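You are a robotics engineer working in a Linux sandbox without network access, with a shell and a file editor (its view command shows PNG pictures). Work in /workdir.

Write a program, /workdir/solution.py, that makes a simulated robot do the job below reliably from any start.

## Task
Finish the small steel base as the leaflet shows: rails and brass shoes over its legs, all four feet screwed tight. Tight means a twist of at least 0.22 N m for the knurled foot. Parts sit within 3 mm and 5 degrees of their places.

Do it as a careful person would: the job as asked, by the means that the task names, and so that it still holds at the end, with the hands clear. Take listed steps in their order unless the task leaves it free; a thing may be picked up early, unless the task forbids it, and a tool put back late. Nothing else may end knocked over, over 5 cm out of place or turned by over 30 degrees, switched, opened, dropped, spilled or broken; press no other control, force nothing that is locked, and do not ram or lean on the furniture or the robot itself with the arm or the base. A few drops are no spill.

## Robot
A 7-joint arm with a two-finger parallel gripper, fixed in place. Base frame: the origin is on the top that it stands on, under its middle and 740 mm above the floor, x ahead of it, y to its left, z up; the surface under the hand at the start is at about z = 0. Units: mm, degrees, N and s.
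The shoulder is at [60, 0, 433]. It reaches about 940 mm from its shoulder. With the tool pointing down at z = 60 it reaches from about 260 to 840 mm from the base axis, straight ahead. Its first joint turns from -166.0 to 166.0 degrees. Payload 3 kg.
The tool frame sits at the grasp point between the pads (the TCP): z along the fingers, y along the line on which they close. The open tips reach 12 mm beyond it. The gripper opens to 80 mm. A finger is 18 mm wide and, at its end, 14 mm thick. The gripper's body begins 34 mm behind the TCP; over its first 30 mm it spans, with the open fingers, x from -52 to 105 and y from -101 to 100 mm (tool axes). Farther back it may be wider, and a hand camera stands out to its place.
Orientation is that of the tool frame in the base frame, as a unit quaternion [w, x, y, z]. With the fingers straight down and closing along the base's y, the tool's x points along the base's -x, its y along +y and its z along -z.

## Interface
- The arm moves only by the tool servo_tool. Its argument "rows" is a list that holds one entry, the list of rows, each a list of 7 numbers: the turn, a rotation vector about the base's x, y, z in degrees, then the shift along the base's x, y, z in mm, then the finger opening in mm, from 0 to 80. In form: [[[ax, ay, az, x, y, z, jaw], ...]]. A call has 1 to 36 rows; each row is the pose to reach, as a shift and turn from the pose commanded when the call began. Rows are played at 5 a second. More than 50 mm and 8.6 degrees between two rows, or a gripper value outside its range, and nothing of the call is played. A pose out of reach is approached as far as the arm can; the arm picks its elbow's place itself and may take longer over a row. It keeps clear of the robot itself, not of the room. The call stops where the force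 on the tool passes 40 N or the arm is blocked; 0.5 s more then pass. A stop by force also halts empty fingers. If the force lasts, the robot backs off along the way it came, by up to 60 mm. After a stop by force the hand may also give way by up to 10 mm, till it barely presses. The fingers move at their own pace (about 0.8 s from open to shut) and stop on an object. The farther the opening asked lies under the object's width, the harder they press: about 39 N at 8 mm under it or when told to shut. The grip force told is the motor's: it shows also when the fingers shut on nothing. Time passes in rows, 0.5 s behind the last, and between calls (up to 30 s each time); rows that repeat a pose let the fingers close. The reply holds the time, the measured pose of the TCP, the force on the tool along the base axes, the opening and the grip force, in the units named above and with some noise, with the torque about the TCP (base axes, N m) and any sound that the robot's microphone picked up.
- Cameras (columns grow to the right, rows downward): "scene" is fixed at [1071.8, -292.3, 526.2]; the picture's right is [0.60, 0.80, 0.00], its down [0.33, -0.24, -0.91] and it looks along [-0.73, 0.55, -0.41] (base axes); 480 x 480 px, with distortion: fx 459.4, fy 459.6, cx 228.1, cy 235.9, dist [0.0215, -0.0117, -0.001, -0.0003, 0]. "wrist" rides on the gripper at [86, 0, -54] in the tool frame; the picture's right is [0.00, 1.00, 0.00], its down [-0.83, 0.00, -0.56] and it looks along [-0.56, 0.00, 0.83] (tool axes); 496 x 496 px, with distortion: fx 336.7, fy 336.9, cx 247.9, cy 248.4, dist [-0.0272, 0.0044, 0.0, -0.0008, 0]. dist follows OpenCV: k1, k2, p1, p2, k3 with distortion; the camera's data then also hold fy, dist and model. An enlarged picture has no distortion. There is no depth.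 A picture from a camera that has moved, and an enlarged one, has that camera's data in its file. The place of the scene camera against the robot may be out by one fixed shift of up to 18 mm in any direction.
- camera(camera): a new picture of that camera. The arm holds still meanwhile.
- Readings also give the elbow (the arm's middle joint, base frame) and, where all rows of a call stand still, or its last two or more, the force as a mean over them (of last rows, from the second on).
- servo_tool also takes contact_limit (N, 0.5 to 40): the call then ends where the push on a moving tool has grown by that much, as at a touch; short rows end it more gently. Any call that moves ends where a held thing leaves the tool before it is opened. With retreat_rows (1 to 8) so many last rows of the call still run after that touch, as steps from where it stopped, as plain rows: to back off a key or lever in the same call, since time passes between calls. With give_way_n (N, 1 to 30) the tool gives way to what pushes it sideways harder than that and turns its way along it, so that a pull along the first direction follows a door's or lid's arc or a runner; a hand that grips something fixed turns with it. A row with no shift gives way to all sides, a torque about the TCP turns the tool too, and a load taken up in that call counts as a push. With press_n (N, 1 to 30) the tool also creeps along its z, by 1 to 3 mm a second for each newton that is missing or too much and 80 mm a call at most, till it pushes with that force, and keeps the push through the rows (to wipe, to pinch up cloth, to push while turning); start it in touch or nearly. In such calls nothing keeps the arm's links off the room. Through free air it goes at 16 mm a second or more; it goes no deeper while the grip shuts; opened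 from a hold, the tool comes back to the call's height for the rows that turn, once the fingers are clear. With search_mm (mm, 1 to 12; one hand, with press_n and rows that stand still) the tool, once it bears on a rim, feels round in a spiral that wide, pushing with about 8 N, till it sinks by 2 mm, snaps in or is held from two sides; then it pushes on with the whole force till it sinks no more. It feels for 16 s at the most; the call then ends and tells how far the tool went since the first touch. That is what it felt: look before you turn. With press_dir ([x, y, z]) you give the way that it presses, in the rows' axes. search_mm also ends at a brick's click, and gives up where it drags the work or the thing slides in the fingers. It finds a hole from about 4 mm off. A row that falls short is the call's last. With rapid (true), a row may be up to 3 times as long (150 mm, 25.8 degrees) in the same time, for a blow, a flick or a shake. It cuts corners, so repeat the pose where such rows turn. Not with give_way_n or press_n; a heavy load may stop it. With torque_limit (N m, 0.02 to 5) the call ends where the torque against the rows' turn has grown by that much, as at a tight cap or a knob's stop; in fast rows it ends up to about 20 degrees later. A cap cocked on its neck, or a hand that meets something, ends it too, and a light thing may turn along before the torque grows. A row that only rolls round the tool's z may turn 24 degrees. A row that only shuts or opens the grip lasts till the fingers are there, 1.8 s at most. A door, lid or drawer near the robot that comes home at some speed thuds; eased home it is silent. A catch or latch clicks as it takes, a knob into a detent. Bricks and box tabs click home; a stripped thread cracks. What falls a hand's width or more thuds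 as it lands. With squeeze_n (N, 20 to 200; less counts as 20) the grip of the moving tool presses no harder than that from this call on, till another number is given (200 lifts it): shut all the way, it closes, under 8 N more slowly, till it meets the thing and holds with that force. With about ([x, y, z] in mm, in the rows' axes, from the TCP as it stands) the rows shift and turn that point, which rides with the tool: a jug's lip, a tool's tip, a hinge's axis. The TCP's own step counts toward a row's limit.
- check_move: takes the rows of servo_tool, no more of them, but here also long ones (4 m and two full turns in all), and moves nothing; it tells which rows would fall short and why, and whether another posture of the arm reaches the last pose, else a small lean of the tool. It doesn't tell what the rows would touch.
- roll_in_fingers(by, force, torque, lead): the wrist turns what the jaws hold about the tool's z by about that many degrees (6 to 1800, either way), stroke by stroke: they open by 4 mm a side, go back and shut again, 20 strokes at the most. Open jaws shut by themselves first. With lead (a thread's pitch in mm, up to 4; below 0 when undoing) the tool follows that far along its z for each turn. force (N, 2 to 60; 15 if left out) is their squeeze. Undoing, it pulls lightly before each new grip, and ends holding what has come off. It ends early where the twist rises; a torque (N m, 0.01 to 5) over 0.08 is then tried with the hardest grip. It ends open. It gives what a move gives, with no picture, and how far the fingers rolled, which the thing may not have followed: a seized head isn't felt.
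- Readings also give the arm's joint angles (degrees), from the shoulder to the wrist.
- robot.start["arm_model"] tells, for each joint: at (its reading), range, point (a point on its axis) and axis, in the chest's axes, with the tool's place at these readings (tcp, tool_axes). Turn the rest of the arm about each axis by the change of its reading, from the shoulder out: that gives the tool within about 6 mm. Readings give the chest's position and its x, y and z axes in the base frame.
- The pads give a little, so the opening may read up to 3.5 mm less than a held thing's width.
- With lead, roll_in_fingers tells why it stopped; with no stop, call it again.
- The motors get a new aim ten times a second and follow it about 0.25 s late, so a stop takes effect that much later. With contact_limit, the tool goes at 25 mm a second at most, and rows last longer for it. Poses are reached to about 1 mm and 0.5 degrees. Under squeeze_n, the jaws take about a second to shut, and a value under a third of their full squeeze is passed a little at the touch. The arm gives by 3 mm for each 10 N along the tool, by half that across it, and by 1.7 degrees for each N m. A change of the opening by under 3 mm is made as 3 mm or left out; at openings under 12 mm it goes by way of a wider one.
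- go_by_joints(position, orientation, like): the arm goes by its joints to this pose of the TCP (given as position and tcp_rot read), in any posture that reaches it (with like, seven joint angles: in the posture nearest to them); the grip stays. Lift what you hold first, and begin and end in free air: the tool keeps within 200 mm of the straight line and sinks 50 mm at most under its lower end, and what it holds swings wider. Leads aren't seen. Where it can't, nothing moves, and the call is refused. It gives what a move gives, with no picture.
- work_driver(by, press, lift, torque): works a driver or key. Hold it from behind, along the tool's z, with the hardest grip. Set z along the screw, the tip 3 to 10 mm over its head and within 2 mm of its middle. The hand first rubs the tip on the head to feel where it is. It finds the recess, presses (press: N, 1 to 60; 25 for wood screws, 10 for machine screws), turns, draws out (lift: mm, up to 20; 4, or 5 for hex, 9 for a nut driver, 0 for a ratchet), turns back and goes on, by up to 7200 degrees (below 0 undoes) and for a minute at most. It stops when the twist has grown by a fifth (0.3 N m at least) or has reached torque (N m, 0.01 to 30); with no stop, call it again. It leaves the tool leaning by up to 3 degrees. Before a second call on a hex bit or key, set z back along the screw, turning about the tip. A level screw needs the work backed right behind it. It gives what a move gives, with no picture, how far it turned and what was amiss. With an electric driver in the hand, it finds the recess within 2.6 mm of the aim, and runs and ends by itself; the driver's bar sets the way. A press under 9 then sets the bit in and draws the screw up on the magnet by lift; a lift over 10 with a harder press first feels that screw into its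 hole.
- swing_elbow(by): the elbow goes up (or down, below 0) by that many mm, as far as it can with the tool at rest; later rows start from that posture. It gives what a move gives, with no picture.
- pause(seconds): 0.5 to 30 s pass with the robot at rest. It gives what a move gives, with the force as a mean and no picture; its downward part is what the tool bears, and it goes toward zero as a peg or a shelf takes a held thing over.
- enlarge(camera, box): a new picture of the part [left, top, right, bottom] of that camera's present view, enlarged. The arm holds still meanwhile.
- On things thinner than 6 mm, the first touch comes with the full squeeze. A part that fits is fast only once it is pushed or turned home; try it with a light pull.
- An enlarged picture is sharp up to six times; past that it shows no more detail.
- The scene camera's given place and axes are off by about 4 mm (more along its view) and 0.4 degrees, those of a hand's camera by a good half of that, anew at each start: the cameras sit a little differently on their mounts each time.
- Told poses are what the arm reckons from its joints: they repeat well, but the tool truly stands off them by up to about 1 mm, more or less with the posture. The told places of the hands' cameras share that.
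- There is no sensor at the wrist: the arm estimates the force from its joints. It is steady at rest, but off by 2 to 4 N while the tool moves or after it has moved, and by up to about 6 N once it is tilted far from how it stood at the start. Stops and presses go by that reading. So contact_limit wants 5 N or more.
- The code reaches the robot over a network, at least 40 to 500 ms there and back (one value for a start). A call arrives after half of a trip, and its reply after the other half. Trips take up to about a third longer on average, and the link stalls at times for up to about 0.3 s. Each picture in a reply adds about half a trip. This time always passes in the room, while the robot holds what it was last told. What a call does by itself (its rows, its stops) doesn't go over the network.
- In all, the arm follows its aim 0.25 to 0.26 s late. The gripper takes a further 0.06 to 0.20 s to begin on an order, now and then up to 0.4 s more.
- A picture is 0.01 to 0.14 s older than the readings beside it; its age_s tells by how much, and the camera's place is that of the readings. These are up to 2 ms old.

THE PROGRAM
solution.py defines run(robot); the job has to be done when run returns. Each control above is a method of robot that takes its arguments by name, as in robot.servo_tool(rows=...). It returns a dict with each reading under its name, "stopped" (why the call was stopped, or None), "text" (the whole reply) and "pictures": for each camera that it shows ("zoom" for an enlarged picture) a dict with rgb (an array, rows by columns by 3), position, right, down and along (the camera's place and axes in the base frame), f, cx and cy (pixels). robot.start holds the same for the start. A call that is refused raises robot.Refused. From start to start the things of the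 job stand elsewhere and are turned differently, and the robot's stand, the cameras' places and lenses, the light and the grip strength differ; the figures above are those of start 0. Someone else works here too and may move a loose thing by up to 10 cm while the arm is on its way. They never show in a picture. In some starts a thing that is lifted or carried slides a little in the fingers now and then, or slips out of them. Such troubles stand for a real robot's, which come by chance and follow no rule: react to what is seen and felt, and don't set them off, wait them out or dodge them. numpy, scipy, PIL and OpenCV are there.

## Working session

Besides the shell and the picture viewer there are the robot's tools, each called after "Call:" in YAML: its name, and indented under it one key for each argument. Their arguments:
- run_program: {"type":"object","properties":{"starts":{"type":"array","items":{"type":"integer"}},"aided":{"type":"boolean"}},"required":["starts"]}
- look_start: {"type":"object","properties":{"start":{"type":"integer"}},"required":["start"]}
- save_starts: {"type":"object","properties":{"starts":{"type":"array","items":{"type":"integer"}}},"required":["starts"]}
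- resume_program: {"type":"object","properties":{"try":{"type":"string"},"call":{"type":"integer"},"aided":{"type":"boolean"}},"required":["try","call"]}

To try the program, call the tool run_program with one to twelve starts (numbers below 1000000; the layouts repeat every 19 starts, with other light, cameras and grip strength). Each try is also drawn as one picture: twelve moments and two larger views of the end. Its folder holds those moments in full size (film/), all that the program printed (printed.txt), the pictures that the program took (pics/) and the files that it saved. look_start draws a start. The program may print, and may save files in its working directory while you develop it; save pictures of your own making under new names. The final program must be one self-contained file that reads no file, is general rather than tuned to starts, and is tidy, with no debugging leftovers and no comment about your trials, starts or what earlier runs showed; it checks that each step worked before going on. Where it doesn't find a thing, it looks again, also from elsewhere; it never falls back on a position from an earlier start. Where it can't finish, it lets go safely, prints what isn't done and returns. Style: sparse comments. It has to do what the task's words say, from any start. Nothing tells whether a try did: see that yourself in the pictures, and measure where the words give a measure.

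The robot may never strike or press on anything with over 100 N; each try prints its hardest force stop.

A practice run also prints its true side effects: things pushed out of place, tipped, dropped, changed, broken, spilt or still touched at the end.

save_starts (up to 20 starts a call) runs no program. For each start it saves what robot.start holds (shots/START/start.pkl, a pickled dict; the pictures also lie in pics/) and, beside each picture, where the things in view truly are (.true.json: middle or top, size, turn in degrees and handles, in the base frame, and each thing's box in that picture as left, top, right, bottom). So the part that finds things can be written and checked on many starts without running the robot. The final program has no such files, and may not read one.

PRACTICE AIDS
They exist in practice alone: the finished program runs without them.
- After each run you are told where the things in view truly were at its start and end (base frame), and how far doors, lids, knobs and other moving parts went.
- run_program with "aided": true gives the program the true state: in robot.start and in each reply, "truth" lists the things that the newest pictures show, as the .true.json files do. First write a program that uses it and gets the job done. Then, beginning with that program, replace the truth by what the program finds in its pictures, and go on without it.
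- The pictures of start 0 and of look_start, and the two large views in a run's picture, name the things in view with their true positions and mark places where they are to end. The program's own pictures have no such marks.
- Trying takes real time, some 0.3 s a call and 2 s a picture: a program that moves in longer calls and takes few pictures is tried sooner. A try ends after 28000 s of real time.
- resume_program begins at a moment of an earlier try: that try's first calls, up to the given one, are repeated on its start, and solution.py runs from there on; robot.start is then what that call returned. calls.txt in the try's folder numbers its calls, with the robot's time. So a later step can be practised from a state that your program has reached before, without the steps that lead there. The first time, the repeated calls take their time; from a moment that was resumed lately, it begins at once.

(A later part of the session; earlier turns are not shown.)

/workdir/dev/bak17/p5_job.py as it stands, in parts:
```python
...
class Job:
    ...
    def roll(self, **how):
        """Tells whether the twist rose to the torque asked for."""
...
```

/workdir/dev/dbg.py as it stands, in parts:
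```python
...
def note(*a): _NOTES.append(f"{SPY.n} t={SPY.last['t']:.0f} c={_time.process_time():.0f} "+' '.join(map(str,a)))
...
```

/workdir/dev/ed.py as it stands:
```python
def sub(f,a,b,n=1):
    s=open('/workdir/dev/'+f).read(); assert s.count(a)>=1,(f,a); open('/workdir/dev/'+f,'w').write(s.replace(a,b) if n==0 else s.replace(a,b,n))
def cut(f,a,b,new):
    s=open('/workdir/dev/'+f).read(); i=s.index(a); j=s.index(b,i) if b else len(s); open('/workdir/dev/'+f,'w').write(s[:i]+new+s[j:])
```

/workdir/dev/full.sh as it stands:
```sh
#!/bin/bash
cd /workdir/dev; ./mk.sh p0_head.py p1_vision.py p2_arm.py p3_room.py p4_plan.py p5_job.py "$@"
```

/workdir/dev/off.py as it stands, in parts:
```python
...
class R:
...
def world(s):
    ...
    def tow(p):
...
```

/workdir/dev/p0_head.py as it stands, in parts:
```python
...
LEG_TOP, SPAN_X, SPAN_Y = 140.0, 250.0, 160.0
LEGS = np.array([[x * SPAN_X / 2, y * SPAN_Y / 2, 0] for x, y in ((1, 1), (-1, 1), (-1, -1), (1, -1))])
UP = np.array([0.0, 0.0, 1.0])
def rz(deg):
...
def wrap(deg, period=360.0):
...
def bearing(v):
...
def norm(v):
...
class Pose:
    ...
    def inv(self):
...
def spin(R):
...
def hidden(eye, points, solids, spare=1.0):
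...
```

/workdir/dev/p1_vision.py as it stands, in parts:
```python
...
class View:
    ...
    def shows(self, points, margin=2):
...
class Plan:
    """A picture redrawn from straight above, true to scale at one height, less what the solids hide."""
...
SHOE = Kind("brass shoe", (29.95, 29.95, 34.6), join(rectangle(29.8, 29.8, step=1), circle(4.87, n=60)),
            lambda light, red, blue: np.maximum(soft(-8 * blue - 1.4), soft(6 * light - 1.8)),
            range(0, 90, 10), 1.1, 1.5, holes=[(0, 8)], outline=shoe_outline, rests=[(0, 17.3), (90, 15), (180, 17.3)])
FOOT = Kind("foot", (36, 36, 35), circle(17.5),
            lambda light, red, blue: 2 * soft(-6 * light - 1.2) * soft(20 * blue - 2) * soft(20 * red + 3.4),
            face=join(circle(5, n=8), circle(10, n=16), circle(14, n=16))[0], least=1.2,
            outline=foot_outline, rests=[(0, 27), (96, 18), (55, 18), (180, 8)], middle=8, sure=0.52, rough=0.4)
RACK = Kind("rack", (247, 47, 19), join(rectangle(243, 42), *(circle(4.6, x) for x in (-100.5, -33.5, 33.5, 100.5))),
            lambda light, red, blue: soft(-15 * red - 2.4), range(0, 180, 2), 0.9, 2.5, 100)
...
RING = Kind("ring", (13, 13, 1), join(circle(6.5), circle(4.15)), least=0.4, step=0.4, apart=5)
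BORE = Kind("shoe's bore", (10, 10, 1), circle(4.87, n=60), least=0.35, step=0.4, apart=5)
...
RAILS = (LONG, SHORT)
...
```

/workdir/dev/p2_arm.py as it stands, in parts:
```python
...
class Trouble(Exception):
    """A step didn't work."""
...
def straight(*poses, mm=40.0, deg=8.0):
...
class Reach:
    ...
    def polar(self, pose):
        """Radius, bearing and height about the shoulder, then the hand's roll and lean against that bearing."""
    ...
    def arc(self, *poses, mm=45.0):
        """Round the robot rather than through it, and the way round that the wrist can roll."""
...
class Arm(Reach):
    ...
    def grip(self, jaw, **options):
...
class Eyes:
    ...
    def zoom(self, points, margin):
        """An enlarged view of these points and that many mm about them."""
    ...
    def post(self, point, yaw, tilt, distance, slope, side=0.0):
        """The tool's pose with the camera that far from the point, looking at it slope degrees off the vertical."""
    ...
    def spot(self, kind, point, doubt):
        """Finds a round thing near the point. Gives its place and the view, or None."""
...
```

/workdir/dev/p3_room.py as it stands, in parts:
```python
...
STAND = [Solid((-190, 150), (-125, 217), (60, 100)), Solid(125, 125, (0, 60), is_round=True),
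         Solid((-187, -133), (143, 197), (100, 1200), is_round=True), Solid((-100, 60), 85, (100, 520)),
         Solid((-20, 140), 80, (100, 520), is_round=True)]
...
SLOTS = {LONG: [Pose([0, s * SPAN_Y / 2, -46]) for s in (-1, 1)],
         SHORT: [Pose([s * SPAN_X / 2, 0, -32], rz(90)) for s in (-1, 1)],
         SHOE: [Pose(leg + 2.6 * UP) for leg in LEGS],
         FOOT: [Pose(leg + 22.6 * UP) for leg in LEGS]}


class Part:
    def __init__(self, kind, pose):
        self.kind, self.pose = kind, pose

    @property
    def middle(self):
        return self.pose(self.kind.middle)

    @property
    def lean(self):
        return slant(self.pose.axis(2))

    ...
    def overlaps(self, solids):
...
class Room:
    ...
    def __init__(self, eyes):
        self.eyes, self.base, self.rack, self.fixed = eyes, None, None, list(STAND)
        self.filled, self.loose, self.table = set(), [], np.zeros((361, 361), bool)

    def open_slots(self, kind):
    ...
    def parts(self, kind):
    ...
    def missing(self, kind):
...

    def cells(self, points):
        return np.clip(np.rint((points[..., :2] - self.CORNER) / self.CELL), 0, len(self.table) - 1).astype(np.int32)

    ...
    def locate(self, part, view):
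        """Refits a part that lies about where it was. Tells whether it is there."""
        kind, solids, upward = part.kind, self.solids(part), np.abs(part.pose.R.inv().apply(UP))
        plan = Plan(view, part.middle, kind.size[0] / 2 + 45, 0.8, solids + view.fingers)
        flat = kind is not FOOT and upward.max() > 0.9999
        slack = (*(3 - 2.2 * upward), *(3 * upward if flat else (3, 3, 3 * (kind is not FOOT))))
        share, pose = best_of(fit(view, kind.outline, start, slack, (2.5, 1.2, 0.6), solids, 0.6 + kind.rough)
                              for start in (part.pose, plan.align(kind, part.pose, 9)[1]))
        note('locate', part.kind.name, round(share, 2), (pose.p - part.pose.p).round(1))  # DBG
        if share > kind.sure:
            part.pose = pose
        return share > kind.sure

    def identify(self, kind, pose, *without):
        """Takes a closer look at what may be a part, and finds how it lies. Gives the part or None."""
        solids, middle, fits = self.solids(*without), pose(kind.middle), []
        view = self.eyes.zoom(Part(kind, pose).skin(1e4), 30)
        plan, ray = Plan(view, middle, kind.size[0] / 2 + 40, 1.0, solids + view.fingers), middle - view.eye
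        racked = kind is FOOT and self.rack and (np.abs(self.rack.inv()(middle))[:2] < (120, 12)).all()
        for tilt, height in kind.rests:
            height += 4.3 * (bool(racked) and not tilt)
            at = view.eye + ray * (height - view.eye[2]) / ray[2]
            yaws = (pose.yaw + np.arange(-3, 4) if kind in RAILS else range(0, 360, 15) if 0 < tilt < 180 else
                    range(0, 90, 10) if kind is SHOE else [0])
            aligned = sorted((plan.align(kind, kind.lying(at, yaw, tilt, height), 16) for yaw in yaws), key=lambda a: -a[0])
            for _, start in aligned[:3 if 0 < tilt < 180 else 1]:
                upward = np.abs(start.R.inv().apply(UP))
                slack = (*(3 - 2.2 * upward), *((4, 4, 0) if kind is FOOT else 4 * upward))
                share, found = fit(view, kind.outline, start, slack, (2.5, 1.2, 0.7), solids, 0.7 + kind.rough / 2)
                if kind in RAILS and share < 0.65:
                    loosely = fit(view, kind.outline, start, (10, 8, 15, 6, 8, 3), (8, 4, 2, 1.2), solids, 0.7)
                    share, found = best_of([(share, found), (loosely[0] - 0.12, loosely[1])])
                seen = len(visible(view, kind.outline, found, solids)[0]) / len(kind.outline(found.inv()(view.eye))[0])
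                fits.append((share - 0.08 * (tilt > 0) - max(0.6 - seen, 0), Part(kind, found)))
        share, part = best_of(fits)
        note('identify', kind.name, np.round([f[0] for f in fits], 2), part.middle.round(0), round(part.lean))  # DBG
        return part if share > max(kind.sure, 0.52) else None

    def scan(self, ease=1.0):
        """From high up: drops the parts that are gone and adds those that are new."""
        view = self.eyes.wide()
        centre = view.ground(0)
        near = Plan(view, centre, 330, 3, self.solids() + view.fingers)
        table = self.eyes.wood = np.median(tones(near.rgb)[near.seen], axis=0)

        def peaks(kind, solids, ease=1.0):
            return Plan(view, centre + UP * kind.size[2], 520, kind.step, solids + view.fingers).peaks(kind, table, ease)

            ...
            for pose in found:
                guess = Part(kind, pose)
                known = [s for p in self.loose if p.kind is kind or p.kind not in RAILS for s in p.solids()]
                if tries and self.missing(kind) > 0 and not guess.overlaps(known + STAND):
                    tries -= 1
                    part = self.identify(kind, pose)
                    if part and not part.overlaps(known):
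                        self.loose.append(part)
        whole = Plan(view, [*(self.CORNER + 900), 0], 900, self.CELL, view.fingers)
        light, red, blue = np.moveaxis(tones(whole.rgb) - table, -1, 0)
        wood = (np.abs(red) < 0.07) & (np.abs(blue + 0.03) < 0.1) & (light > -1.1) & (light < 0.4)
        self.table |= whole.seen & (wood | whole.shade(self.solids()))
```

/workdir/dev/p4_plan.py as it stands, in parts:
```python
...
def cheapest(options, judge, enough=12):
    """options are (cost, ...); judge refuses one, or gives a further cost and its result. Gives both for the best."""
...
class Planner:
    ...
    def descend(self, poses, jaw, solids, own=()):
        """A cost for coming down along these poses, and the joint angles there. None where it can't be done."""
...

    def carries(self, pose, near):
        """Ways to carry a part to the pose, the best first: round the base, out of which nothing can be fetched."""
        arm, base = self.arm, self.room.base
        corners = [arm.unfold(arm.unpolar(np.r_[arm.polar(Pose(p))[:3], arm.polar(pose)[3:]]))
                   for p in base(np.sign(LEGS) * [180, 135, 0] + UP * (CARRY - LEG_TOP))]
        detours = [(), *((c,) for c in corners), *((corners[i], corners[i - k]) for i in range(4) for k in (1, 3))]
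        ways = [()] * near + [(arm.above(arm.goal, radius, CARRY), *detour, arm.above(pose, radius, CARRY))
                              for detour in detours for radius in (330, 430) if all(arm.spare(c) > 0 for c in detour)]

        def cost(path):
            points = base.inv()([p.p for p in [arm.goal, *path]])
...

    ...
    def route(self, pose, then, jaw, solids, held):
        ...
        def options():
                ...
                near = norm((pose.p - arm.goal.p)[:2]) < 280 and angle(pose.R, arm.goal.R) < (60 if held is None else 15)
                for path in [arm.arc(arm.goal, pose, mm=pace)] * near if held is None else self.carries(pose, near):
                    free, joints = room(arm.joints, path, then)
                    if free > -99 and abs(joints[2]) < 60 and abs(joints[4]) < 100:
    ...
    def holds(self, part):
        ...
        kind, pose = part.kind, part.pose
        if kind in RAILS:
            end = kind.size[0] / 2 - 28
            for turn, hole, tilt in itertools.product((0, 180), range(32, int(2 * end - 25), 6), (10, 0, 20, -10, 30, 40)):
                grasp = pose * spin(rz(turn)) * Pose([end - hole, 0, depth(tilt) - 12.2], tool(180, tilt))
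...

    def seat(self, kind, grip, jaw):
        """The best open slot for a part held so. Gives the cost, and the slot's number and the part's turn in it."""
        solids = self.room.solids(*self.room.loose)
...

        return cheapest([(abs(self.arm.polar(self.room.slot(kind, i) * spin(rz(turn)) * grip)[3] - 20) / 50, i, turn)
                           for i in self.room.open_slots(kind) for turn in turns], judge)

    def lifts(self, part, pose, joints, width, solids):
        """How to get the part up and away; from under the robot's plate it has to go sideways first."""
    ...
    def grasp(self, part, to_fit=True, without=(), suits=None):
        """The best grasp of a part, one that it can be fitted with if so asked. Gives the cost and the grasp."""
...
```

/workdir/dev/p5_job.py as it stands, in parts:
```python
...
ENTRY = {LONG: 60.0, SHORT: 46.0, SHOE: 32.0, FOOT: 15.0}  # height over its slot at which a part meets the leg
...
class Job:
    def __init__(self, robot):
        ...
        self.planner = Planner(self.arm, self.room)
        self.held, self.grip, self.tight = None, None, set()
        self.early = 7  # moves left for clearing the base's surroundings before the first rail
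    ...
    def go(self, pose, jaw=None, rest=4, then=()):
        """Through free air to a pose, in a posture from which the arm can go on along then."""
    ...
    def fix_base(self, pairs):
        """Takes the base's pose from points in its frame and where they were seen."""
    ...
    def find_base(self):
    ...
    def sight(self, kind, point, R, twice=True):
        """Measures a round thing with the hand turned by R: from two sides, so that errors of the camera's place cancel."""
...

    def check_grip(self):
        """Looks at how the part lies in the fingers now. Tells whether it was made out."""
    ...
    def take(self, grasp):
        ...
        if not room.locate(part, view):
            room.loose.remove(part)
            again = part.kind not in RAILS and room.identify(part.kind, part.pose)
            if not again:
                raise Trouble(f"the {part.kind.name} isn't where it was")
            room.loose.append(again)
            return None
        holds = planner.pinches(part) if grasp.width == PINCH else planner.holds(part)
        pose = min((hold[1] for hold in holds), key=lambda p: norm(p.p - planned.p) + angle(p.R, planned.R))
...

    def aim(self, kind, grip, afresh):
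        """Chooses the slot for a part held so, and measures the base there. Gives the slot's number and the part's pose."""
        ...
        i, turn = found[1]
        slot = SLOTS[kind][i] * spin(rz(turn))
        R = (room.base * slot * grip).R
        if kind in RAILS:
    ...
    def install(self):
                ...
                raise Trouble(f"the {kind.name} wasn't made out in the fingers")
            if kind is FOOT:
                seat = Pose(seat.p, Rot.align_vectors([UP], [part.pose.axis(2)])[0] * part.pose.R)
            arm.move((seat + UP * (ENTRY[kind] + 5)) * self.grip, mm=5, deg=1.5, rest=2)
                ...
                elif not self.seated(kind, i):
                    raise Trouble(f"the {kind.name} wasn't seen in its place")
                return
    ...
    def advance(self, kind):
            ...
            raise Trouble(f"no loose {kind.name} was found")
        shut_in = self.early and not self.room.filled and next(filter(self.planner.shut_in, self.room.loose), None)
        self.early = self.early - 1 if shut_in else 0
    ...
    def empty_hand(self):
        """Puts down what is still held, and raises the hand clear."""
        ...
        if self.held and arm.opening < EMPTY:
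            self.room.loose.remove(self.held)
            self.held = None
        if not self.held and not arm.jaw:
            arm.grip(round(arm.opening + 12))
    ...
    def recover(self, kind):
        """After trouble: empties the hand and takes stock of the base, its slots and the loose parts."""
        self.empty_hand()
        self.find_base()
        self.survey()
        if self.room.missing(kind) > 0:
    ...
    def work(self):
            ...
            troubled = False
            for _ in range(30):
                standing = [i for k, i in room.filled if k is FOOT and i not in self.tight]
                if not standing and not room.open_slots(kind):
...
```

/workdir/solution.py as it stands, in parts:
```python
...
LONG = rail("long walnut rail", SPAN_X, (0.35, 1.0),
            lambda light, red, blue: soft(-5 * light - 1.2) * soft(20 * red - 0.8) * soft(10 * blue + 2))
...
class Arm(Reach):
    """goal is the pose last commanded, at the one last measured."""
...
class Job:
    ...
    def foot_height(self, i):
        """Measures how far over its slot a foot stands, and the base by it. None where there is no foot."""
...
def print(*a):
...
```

```bash
cd /workdir/dev; mkdir -p bak23; cp p*.py bak23/; cat > e.py <<'E'
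from ed import *
# --- room
sub('p3_room.py','''class Part:
    def __init__(self, kind, pose):
        self.kind, self.pose = kind, pose
''','''LEDGES = (25.0, 94.0, LEG_TOP)  # where a rail may come to lie on the base: its frame, the long rails, the legs


class Part:
    def __init__(self, kind, pose):
        self.kind, self.pose, self.examined = kind, pose, False
''')
sub('p3_room.py','''         FOOT: [Pose(leg + 22.6 * UP) for leg in LEGS]}


LEDGES''','''         FOOT: [Pose(leg + 22.6 * UP) for leg in LEGS]}
LEDGES''')
sub('p3_room.py','''    def cells(self, points):
        return np.clip(np.rint((points[..., :2]''','''    def racked(self, kind, point):
        """Whether this is a foot in the rack, against which its outline is faint."""
        return bool(kind is FOOT and self.rack and (np.abs(self.rack.inv()(point))[:2] < (120, 12)).all())

    def cells(self, points):
        return np.clip(np.rint((points[..., :2]''')
sub('p3_room.py','''        if share > kind.sure:
            part.pose = pose
        return share > kind.sure
''','''        there = share > kind.sure - 0.1 * self.racked(kind, part.middle)
        if there:
            part.pose = pose
        return there
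''')
sub('p3_room.py','''        racked = kind is FOOT and self.rack and (np.abs(self.rack.inv()(middle))[:2] < (120, 12)).all()
        for tilt, height in kind.rests:
            height += 4.3 * (bool(racked) and not tilt)
''','''        racked = self.racked(kind, middle)
        floor = min((0, *LEDGES), key=lambda z: abs(z + 7 - middle[2])) * (kind in RAILS)
        for tilt, height in kind.rests:
            height += floor + racked * (RACK.size[2] if tilt else 4.3)
''')
sub('p3_room.py','''                fits.append((share - 0.08 * (tilt > 0) - max(0.6 - seen, 0), Part(kind, found)))''',
'''                fits.append((share - (0.08 if tilt else -0.12 * racked) - max(0.6 - seen, 0), Part(kind, found)))''')
sub('p3_room.py','''    def scan(self, ease=1.0):''','''    def review(self, part):
        """Finds anew how a part lies, or drops it where it isn't seen. Gives it as it is now, or None."""
        again = self.identify(part.kind, part.pose, part)
        self.loose.remove(part)
        self.loose += [again] if again else []
        return again

    def scan(self, ease=1.0):''')
cut('p3_room.py','''        def peaks(kind, solids, ease=1.0):''','''        whole = Plan(''','''        def peaks(kind, ease=1.0, middle=centre, half=520):
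            plan = Plan(view, middle + UP * kind.size[2], half, kind.step, self.solids(*self.loose) + view.fingers)
            return plan.peaks(kind, table, ease)

        def add(kind, found, tries):
            for guess in (Part(kind, pose) for pose in found):
                known = [s for p in self.loose if p.kind is kind or p.kind not in RAILS for s in p.solids()]
                known += [s for k, i in self.filled for s in Part(k, self.slot(k, i)).solids()]
                if tries and self.missing(kind) > 0 and not guess.overlaps(known + STAND):
                    tries -= 1
                    part = self.identify(kind, guess.pose)
                    if part and not part.overlaps(known):
                        self.loose.append(part)

        if self.rack is None:
            self.rack = next(iter(peaks(RACK)), None)
        for kind in filter(self.open_slots, SLOTS):
            found = peaks(kind, ease)
            for part in self.parts(kind):
                skin = part.skin(30)
                in_sight = view.shows(skin, 10) & ~hidden(view.eye, skin, self.solids(*self.loose) + view.fingers)
                stays = part.lean < 15 and any(
                    norm((p.p - part.pose.p)[:2]) < 4 and (kind is FOOT or abs(wrap(p.yaw - part.pose.yaw, 90)) < 8)
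                    for p in found)
                if not stays and in_sight.mean() > 0.6 and not (part.examined and self.locate(part, self.eyes.zoom(skin, 30))):
                    self.review(part)
            add(kind, found, 2 + 2 * self.missing(kind))
            for z in LEDGES * (kind in RAILS and self.dropped):
                if self.missing(kind) > 0:
                    add(kind, peaks(kind, 0.6, np.r_[self.base.p[:2], z], 340), 1)
''')
sub('p3_room.py','''self.filled, self.loose, self.table = set(), [], np.zeros((361, 361), bool)''','''self.filled, self.loose, self.table, self.dropped = set(), [], np.zeros((361, 361), bool), False''')
# --- plan
sub('p4_plan.py','''    def carries(self, pose, near):
        """Ways to carry a part to the pose, the best first: round the base, out of which nothing can be fetched."""''','''    def carries(self, pose, near, small):
        """Ways to carry a part to the pose, the best first: a small one round the frame, where the hand can't reach."""''')
sub('p4_plan.py','''        detours = [(), *((c,) for c in corners), *((corners[i], corners[i - k]) for i in range(4) for k in (1, 3))]
''','''        detours = [()] + small * [*((c,) for c in corners), *((corners[i], corners[i - k]) for i in range(4) for k in (1, 3))]
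''')
sub('p4_plan.py','''                for path in [arm.arc(arm.goal, pose, mm=pace)] * near if held is None else self.carries(pose, near):
''','''                direct = [arm.arc(arm.goal, pose, mm=pace)] * near
                for path in direct if held is None else self.carries(pose, near, bool(np.abs(held).max() < 70)):
''')
sub('p4_plan.py','''    def seat(self, kind, grip, jaw):
        """The best open slot for a part held so. Gives the cost, and the slot's number and the part's turn in it."""''','''    def seat(self, kind, grip, jaw, chosen=None):
        """The best open slot for a part held so. Gives the cost, and the slot's number and the part's turn in it."""''')
cut('p4_plan.py','''        return cheapest([(abs(self.arm.polar(self.room.slot(kind, i) * spin(rz(turn)) * grip)[3] - 20) / 50, i, turn)''','''    def lifts(''','''        def roll(i, turn):
            return abs(self.arm.polar(self.room.slot(kind, i) * spin(rz(turn)) * grip)[3] - 20)

        return cheapest([(roll(i, turn) / 50 - 8 * ((i, turn) == chosen), i, turn)
                         for i in self.room.open_slots(kind) for turn in turns], judge)

''')
# --- job
sub('p5_job.py','''            room.loose.remove(part)
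            again = part.kind not in RAILS and room.identify(part.kind, part.pose)
            if not again:
                raise Trouble(f"the {part.kind.name} isn't where it was")
            room.loose.append(again)
            return None
''','''            if part.kind in RAILS:
                room.loose.remove(part)
            elif room.review(part):
                return None
            raise Trouble(f"the {part.kind.name} isn't where it was")
''')
sub('p5_job.py','''    def check_grip(self):''','''    def examine(self, part):
        """Looks at a fallen part from nearby: at a shoe's end, at a foot's side. From above their poses look alike."""
        solids, axis = self.room.solids(part), bearing(part.pose.axis(2)) + 90 * (part.kind is FOOT)
        for (tilt, slope), distance, turn, aside in itertools.product(((0, 38), (14, 22), (34, 0)), (280, 420), (0, 180), (0, 30, -30)):
            pose = self.eyes.post(part.middle, axis + turn + aside, tilt, distance, slope)
            if not hidden(pose(self.arm.camera.p), part.skin(15), solids).any() and self.planner.descend([pose], 80, solids):
                with contextlib.suppress(Blocked):
                    self.go(pose, jaw=80)
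                    part = self.room.review(part)
                    break
        if part:
            part.examined = True

    def check_grip(self):''')
cut('p5_job.py','''    def aim(self, kind, grip, afresh):''','''            if kind is FOOT:
                seat = Pose(seat.p''','''    def marks(self, kind, i, turn, grip):
        """What can be measured to find this slot, the nearest first: its kind and its place in the base's frame."""
        if kind in RAILS:
            slot = SLOTS[kind][i] * spin(rz(turn * np.sign(grip.axis(0)[0])))
            return [(RING, slot([s * (kind.size[0] / 2 - 28), 0, 0]) * [1, 1, 0]) for s in np.array([1, -1]) * np.sign(grip.axis(0)[0])]
        return [(BORE, SLOTS[SHOE][k].p) if (SHOE, k) in self.room.filled else (RING, LEGS[k])
                for k in (i, *(k for k in (3 - i, i ^ 1, i ^ 2) if (FOOT, k) not in self.room.filled))]

    def aim(self, kind, grip):
        """Chooses the slot for a part held so and, unless that was just done, measures the base there.

        Gives the slot's number, the part's pose in it, and the nearest mark.
        """
        room, found = self.room, self.planner.seat(kind, grip, kind.size[1] + 10, self.aimed)
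        if not found:
            raise Trouble(f"the {kind.name} can't be fitted as it lies in the fingers")
        i, turn = found[1]
        slot, marks = SLOTS[kind][i] * spin(rz(turn)), self.marks(kind, i, turn, grip)
        if self.aimed != (i, turn):
            (mark, own), R = marks[0], (room.base * slot * grip).R
            pairs = [(own, self.sight(mark, room.base(own), R))]
            shift = pairs[0][1] - room.base(own)
            if len(marks) > 1 and (kind in RAILS or norm(shift[:2]) > 3.5):
                pairs.append((marks[1][1], self.sight(marks[1][0], room.base(marks[1][1]) + shift, R, False)))
            note('SLOT', i, turn, [(seen - room.base(own)).round(1) for own, seen in pairs])  # DBG
            if not self.fix_base(pairs):
                raise Trouble("the legs aren't where they were")
            self.fix_base(pairs[:1])
            self.aimed = i, turn
        return i, room.base * slot, marks[0]

    def install(self):
        part, kind, arm, room = self.held, self.held.kind, self.arm, self.room
        for attempt in range(4):
            i, seat, (mark, own) = self.aim(kind, self.grip)
            over, self.aimed = (seat + UP * (ENTRY[kind] + 28)) * self.grip, None
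            self.go(over, then=straight(over, seat * self.grip))
            found = self.eyes.spot(mark, room.base(own), 6)
            note('mark', kind.name, found and (found[0] - room.base(own)).round(1))  # DBG
            if not attempt and not (found and norm(found[0] - room.base(own)) < 3):
                continue
            if not self.check_grip():
                raise Trouble(f"the {kind.name} wasn't made out in the fingers")
''')
sub('p5_job.py','''            slot = SLOTS[kind][i] * spin(rz(turn * np.sign(grip.axis(0)[0])))
''','''            slot = SLOTS[kind][i] * spin(rz(turn))
''')
sub('p5_job.py','''        self.held, self.grip, self.tight = None, None, set()''','''        self.held, self.grip, self.aimed, self.tight = None, None, None, set()''')
sub('p5_job.py','''        shut_in = self.early and''','''        fallen = next((p for p in self.room.loose if p.kind not in RAILS and p.lean > 15 and not p.examined), None)
        if fallen:
            return self.examine(fallen)
        shut_in = self.early and''')
sub('p5_job.py','''        if kind in RAILS:
            self.aim(kind, grasp.grip, True)
        if self.pick''','''        self.aim(kind, grasp.grip)
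        if self.pick''')
sub('p5_job.py','''            self.room.loose.remove(self.held)
            self.held = None
''','''            self.room.loose.remove(self.held)
            self.held, self.room.dropped = None, True
''')
sub('p5_job.py','''        self.empty_hand()
        self.find_base()
''','''        self.aimed = None
        self.empty_hand()
        self.find_base()
''')
sub('p5_job.py','''                    raise Trouble(f"the {kind.name} wasn't seen in its place")''','''                    room.dropped = True
                    raise Trouble(f"the {kind.name} wasn't seen in its place")''')
sub('p5_job.py','for _ in range(30):\n                standing','for _ in range(36):\n                standing')
E
python3 e.py && ./full.sh && grep -n "aimed" p5_job.py
```

```text
14:        self.held, self.grip, self.aimed, self.tight = None, None, None, set()
265:        room, found = self.room, self.planner.seat(kind, grip, kind.size[1] + 10, self.aimed)
270:        if self.aimed != (i, turn):
280:            self.aimed = i, turn
287:            over, self.aimed = (seat + UP * (ENTRY[kind] + 28)) * self.grip, None
448:        self.aimed = None
```

```bash
cd /workdir/dev; sed -i 's/if not hidden(pose(self.arm.camera.p), part.skin(15), solids).any() and self.planner.descend/if hidden(pose(self.arm.camera.p), part.skin(15), solids).mean() < 0.1 and self.planner.descend/' p5_job.py; ./full.sh; head -50 r2.py; ls ../shots | tr '\n' ' '; sed -n '275,290p' ../runs/023_start92/calls.txt | cut -c1-120
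```

```text
from off import *
def probe(s,j,jaw):
    job=world(s); arm=job.arm; j=np.array(j,float); P=arm.place(j); L=arm.links(j); S=job.room.solids(*job.room.loose)
    print('tcp',P.p,'roll',arm.polar(P)[3].round(),'spare',round(arm.spare(P)))
    for name,pts in (('wrist',L[:len(WRIST)]),('elbow',L[len(WRIST):]),('palm',P(PALM))):
        d=[(round(s.distance(pts).min()),i,pts[s.distance(pts).argmin()]) for i,s in enumerate(S)]; print(' ',name,sorted(d,key=lambda a:a[0])[:2])
    _,_,piv,h=arm.forward(j); print('  pivots',piv[[1,3,5]].round().tolist())
probe(16,[-91.8, 37.7, 4.1, 149.8, 112.9, 7.1, -50.6],56)
probe(3,[37.8, 6.0, 25.0, 169.0, -23.0, 6.1, -44.0],34)
probe(13,[-5.0, 5.6, -10.0, 167.3, 5.5, 7.2, -20.4],34)
0 1 10 11 12 13 14 15 16 17 18 2 3 4 5 6 7 8 9 275 566.9 s servo_tool
276 571.6 s go_by_joints
277 573.3 s servo_tool
278 573.6 s camera
279 574.6 s enlarge
280 577.2 s servo_tool
281 577.5 s camera
282 578.5 s enlarge
283 579.3 s enlarge
284 580.1 s enlarge
285 582.6 s servo_tool
286 587.4 s go_by_joints
287 590.5 s servo_tool
288 590.8 s check_move
289 591.0 s camera
290 597.4 s servo_tool
```

```bash
cd /workdir/dev; cat > stress.py <<'E'

# practice only: opens the fingers now and then to exercise the recovery; no screwing
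_MAXT=14
_rng=None; _DROP={'in':None,'n':0}
_pick=Job.pick
def _pick2(self,grasp):
    global _rng,JOB
    JOB=self
    if _rng is None: _rng=np.random.default_rng(int(abs(self.arm.camera.p[0])*1e4+abs(self.arm.home[0])*100))
    _DROP['in']=None
    if _DROP['n']<6 and _rng.random()<0.3: _DROP['in']=(0,_rng.uniform(.45,1)) if _rng.random()<0.6 else (1,_rng.uniform(.1,1))
    return _pick(self,grasp)
Job.pick=_pick2
_play=Arm.play
def _play2(self,poses,*a,**k):
    d=_DROP['in']
    if d and JOB.held and len(poses)>3 and not k:
        if d[0]: _DROP['in']=(0,d[1])
        else:
            _DROP['in']=None; _DROP['n']+=1
            _play(self,poses[:max(int(len(poses)*d[1]),1)],*a)
            note('DROP',JOB.held.kind.name,JOB.room.base.inv()(self.at.p).round()+UP*140)
            _play(self,[self.goal]*2,jaw=round(self.opening+10)); _play(self,[self.goal]*6,jaw=0); self.goal=self.at
            raise Trouble('the held thing left the tool')
    return _play(self,poses,*a,**k)
Arm.play=_play2
def _screw(self,i):
    if self.foot_height(i) is None:
        self.room.filled.discard((FOOT,i)); raise Trouble("the foot wasn't seen in its leg")
    self.tight.add(i)
Job.screw=_screw
E
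cat > stress.sh <<'E'
#!/bin/bash
cd /workdir/dev; ./full.sh; cat stress.py >> ../solution.py; python3 -m py_compile ../solution.py
E
chmod +x stress.sh; cat > t.py <<'E'
from off import *
# rail on the frame, as in start 82
for first in (True,False):
    job=world(6); room=job.room; pl=job.planner
    room.loose=[p for p in room.loose if p.kind is not LONG]
    if first: room.filled.add((LONG,0))
    for y in (23,-10):
        p=Part(LONG,room.base*Pose([5,y,39-140],rz(1))); room.loose.append(p)
        g=pl.grasp(p); g2=pl.grasp(p,False); t=None if g else pl.tow(p)
        print(first,y,g and round(g[0]),g2 and round(g2[0]),t and room.base.inv()((t.lifts[-1]*p.pose).p),flush=True); room.loose.remove(p)
E
timeout 500 python3 t.py
```

```text
True 23 None None None
True -10 None None None
False 23 8 8 None
False -10 8 8 None
```

```bash
cd /workdir/dev; ./stress.sh
```

```text
(no output)
```

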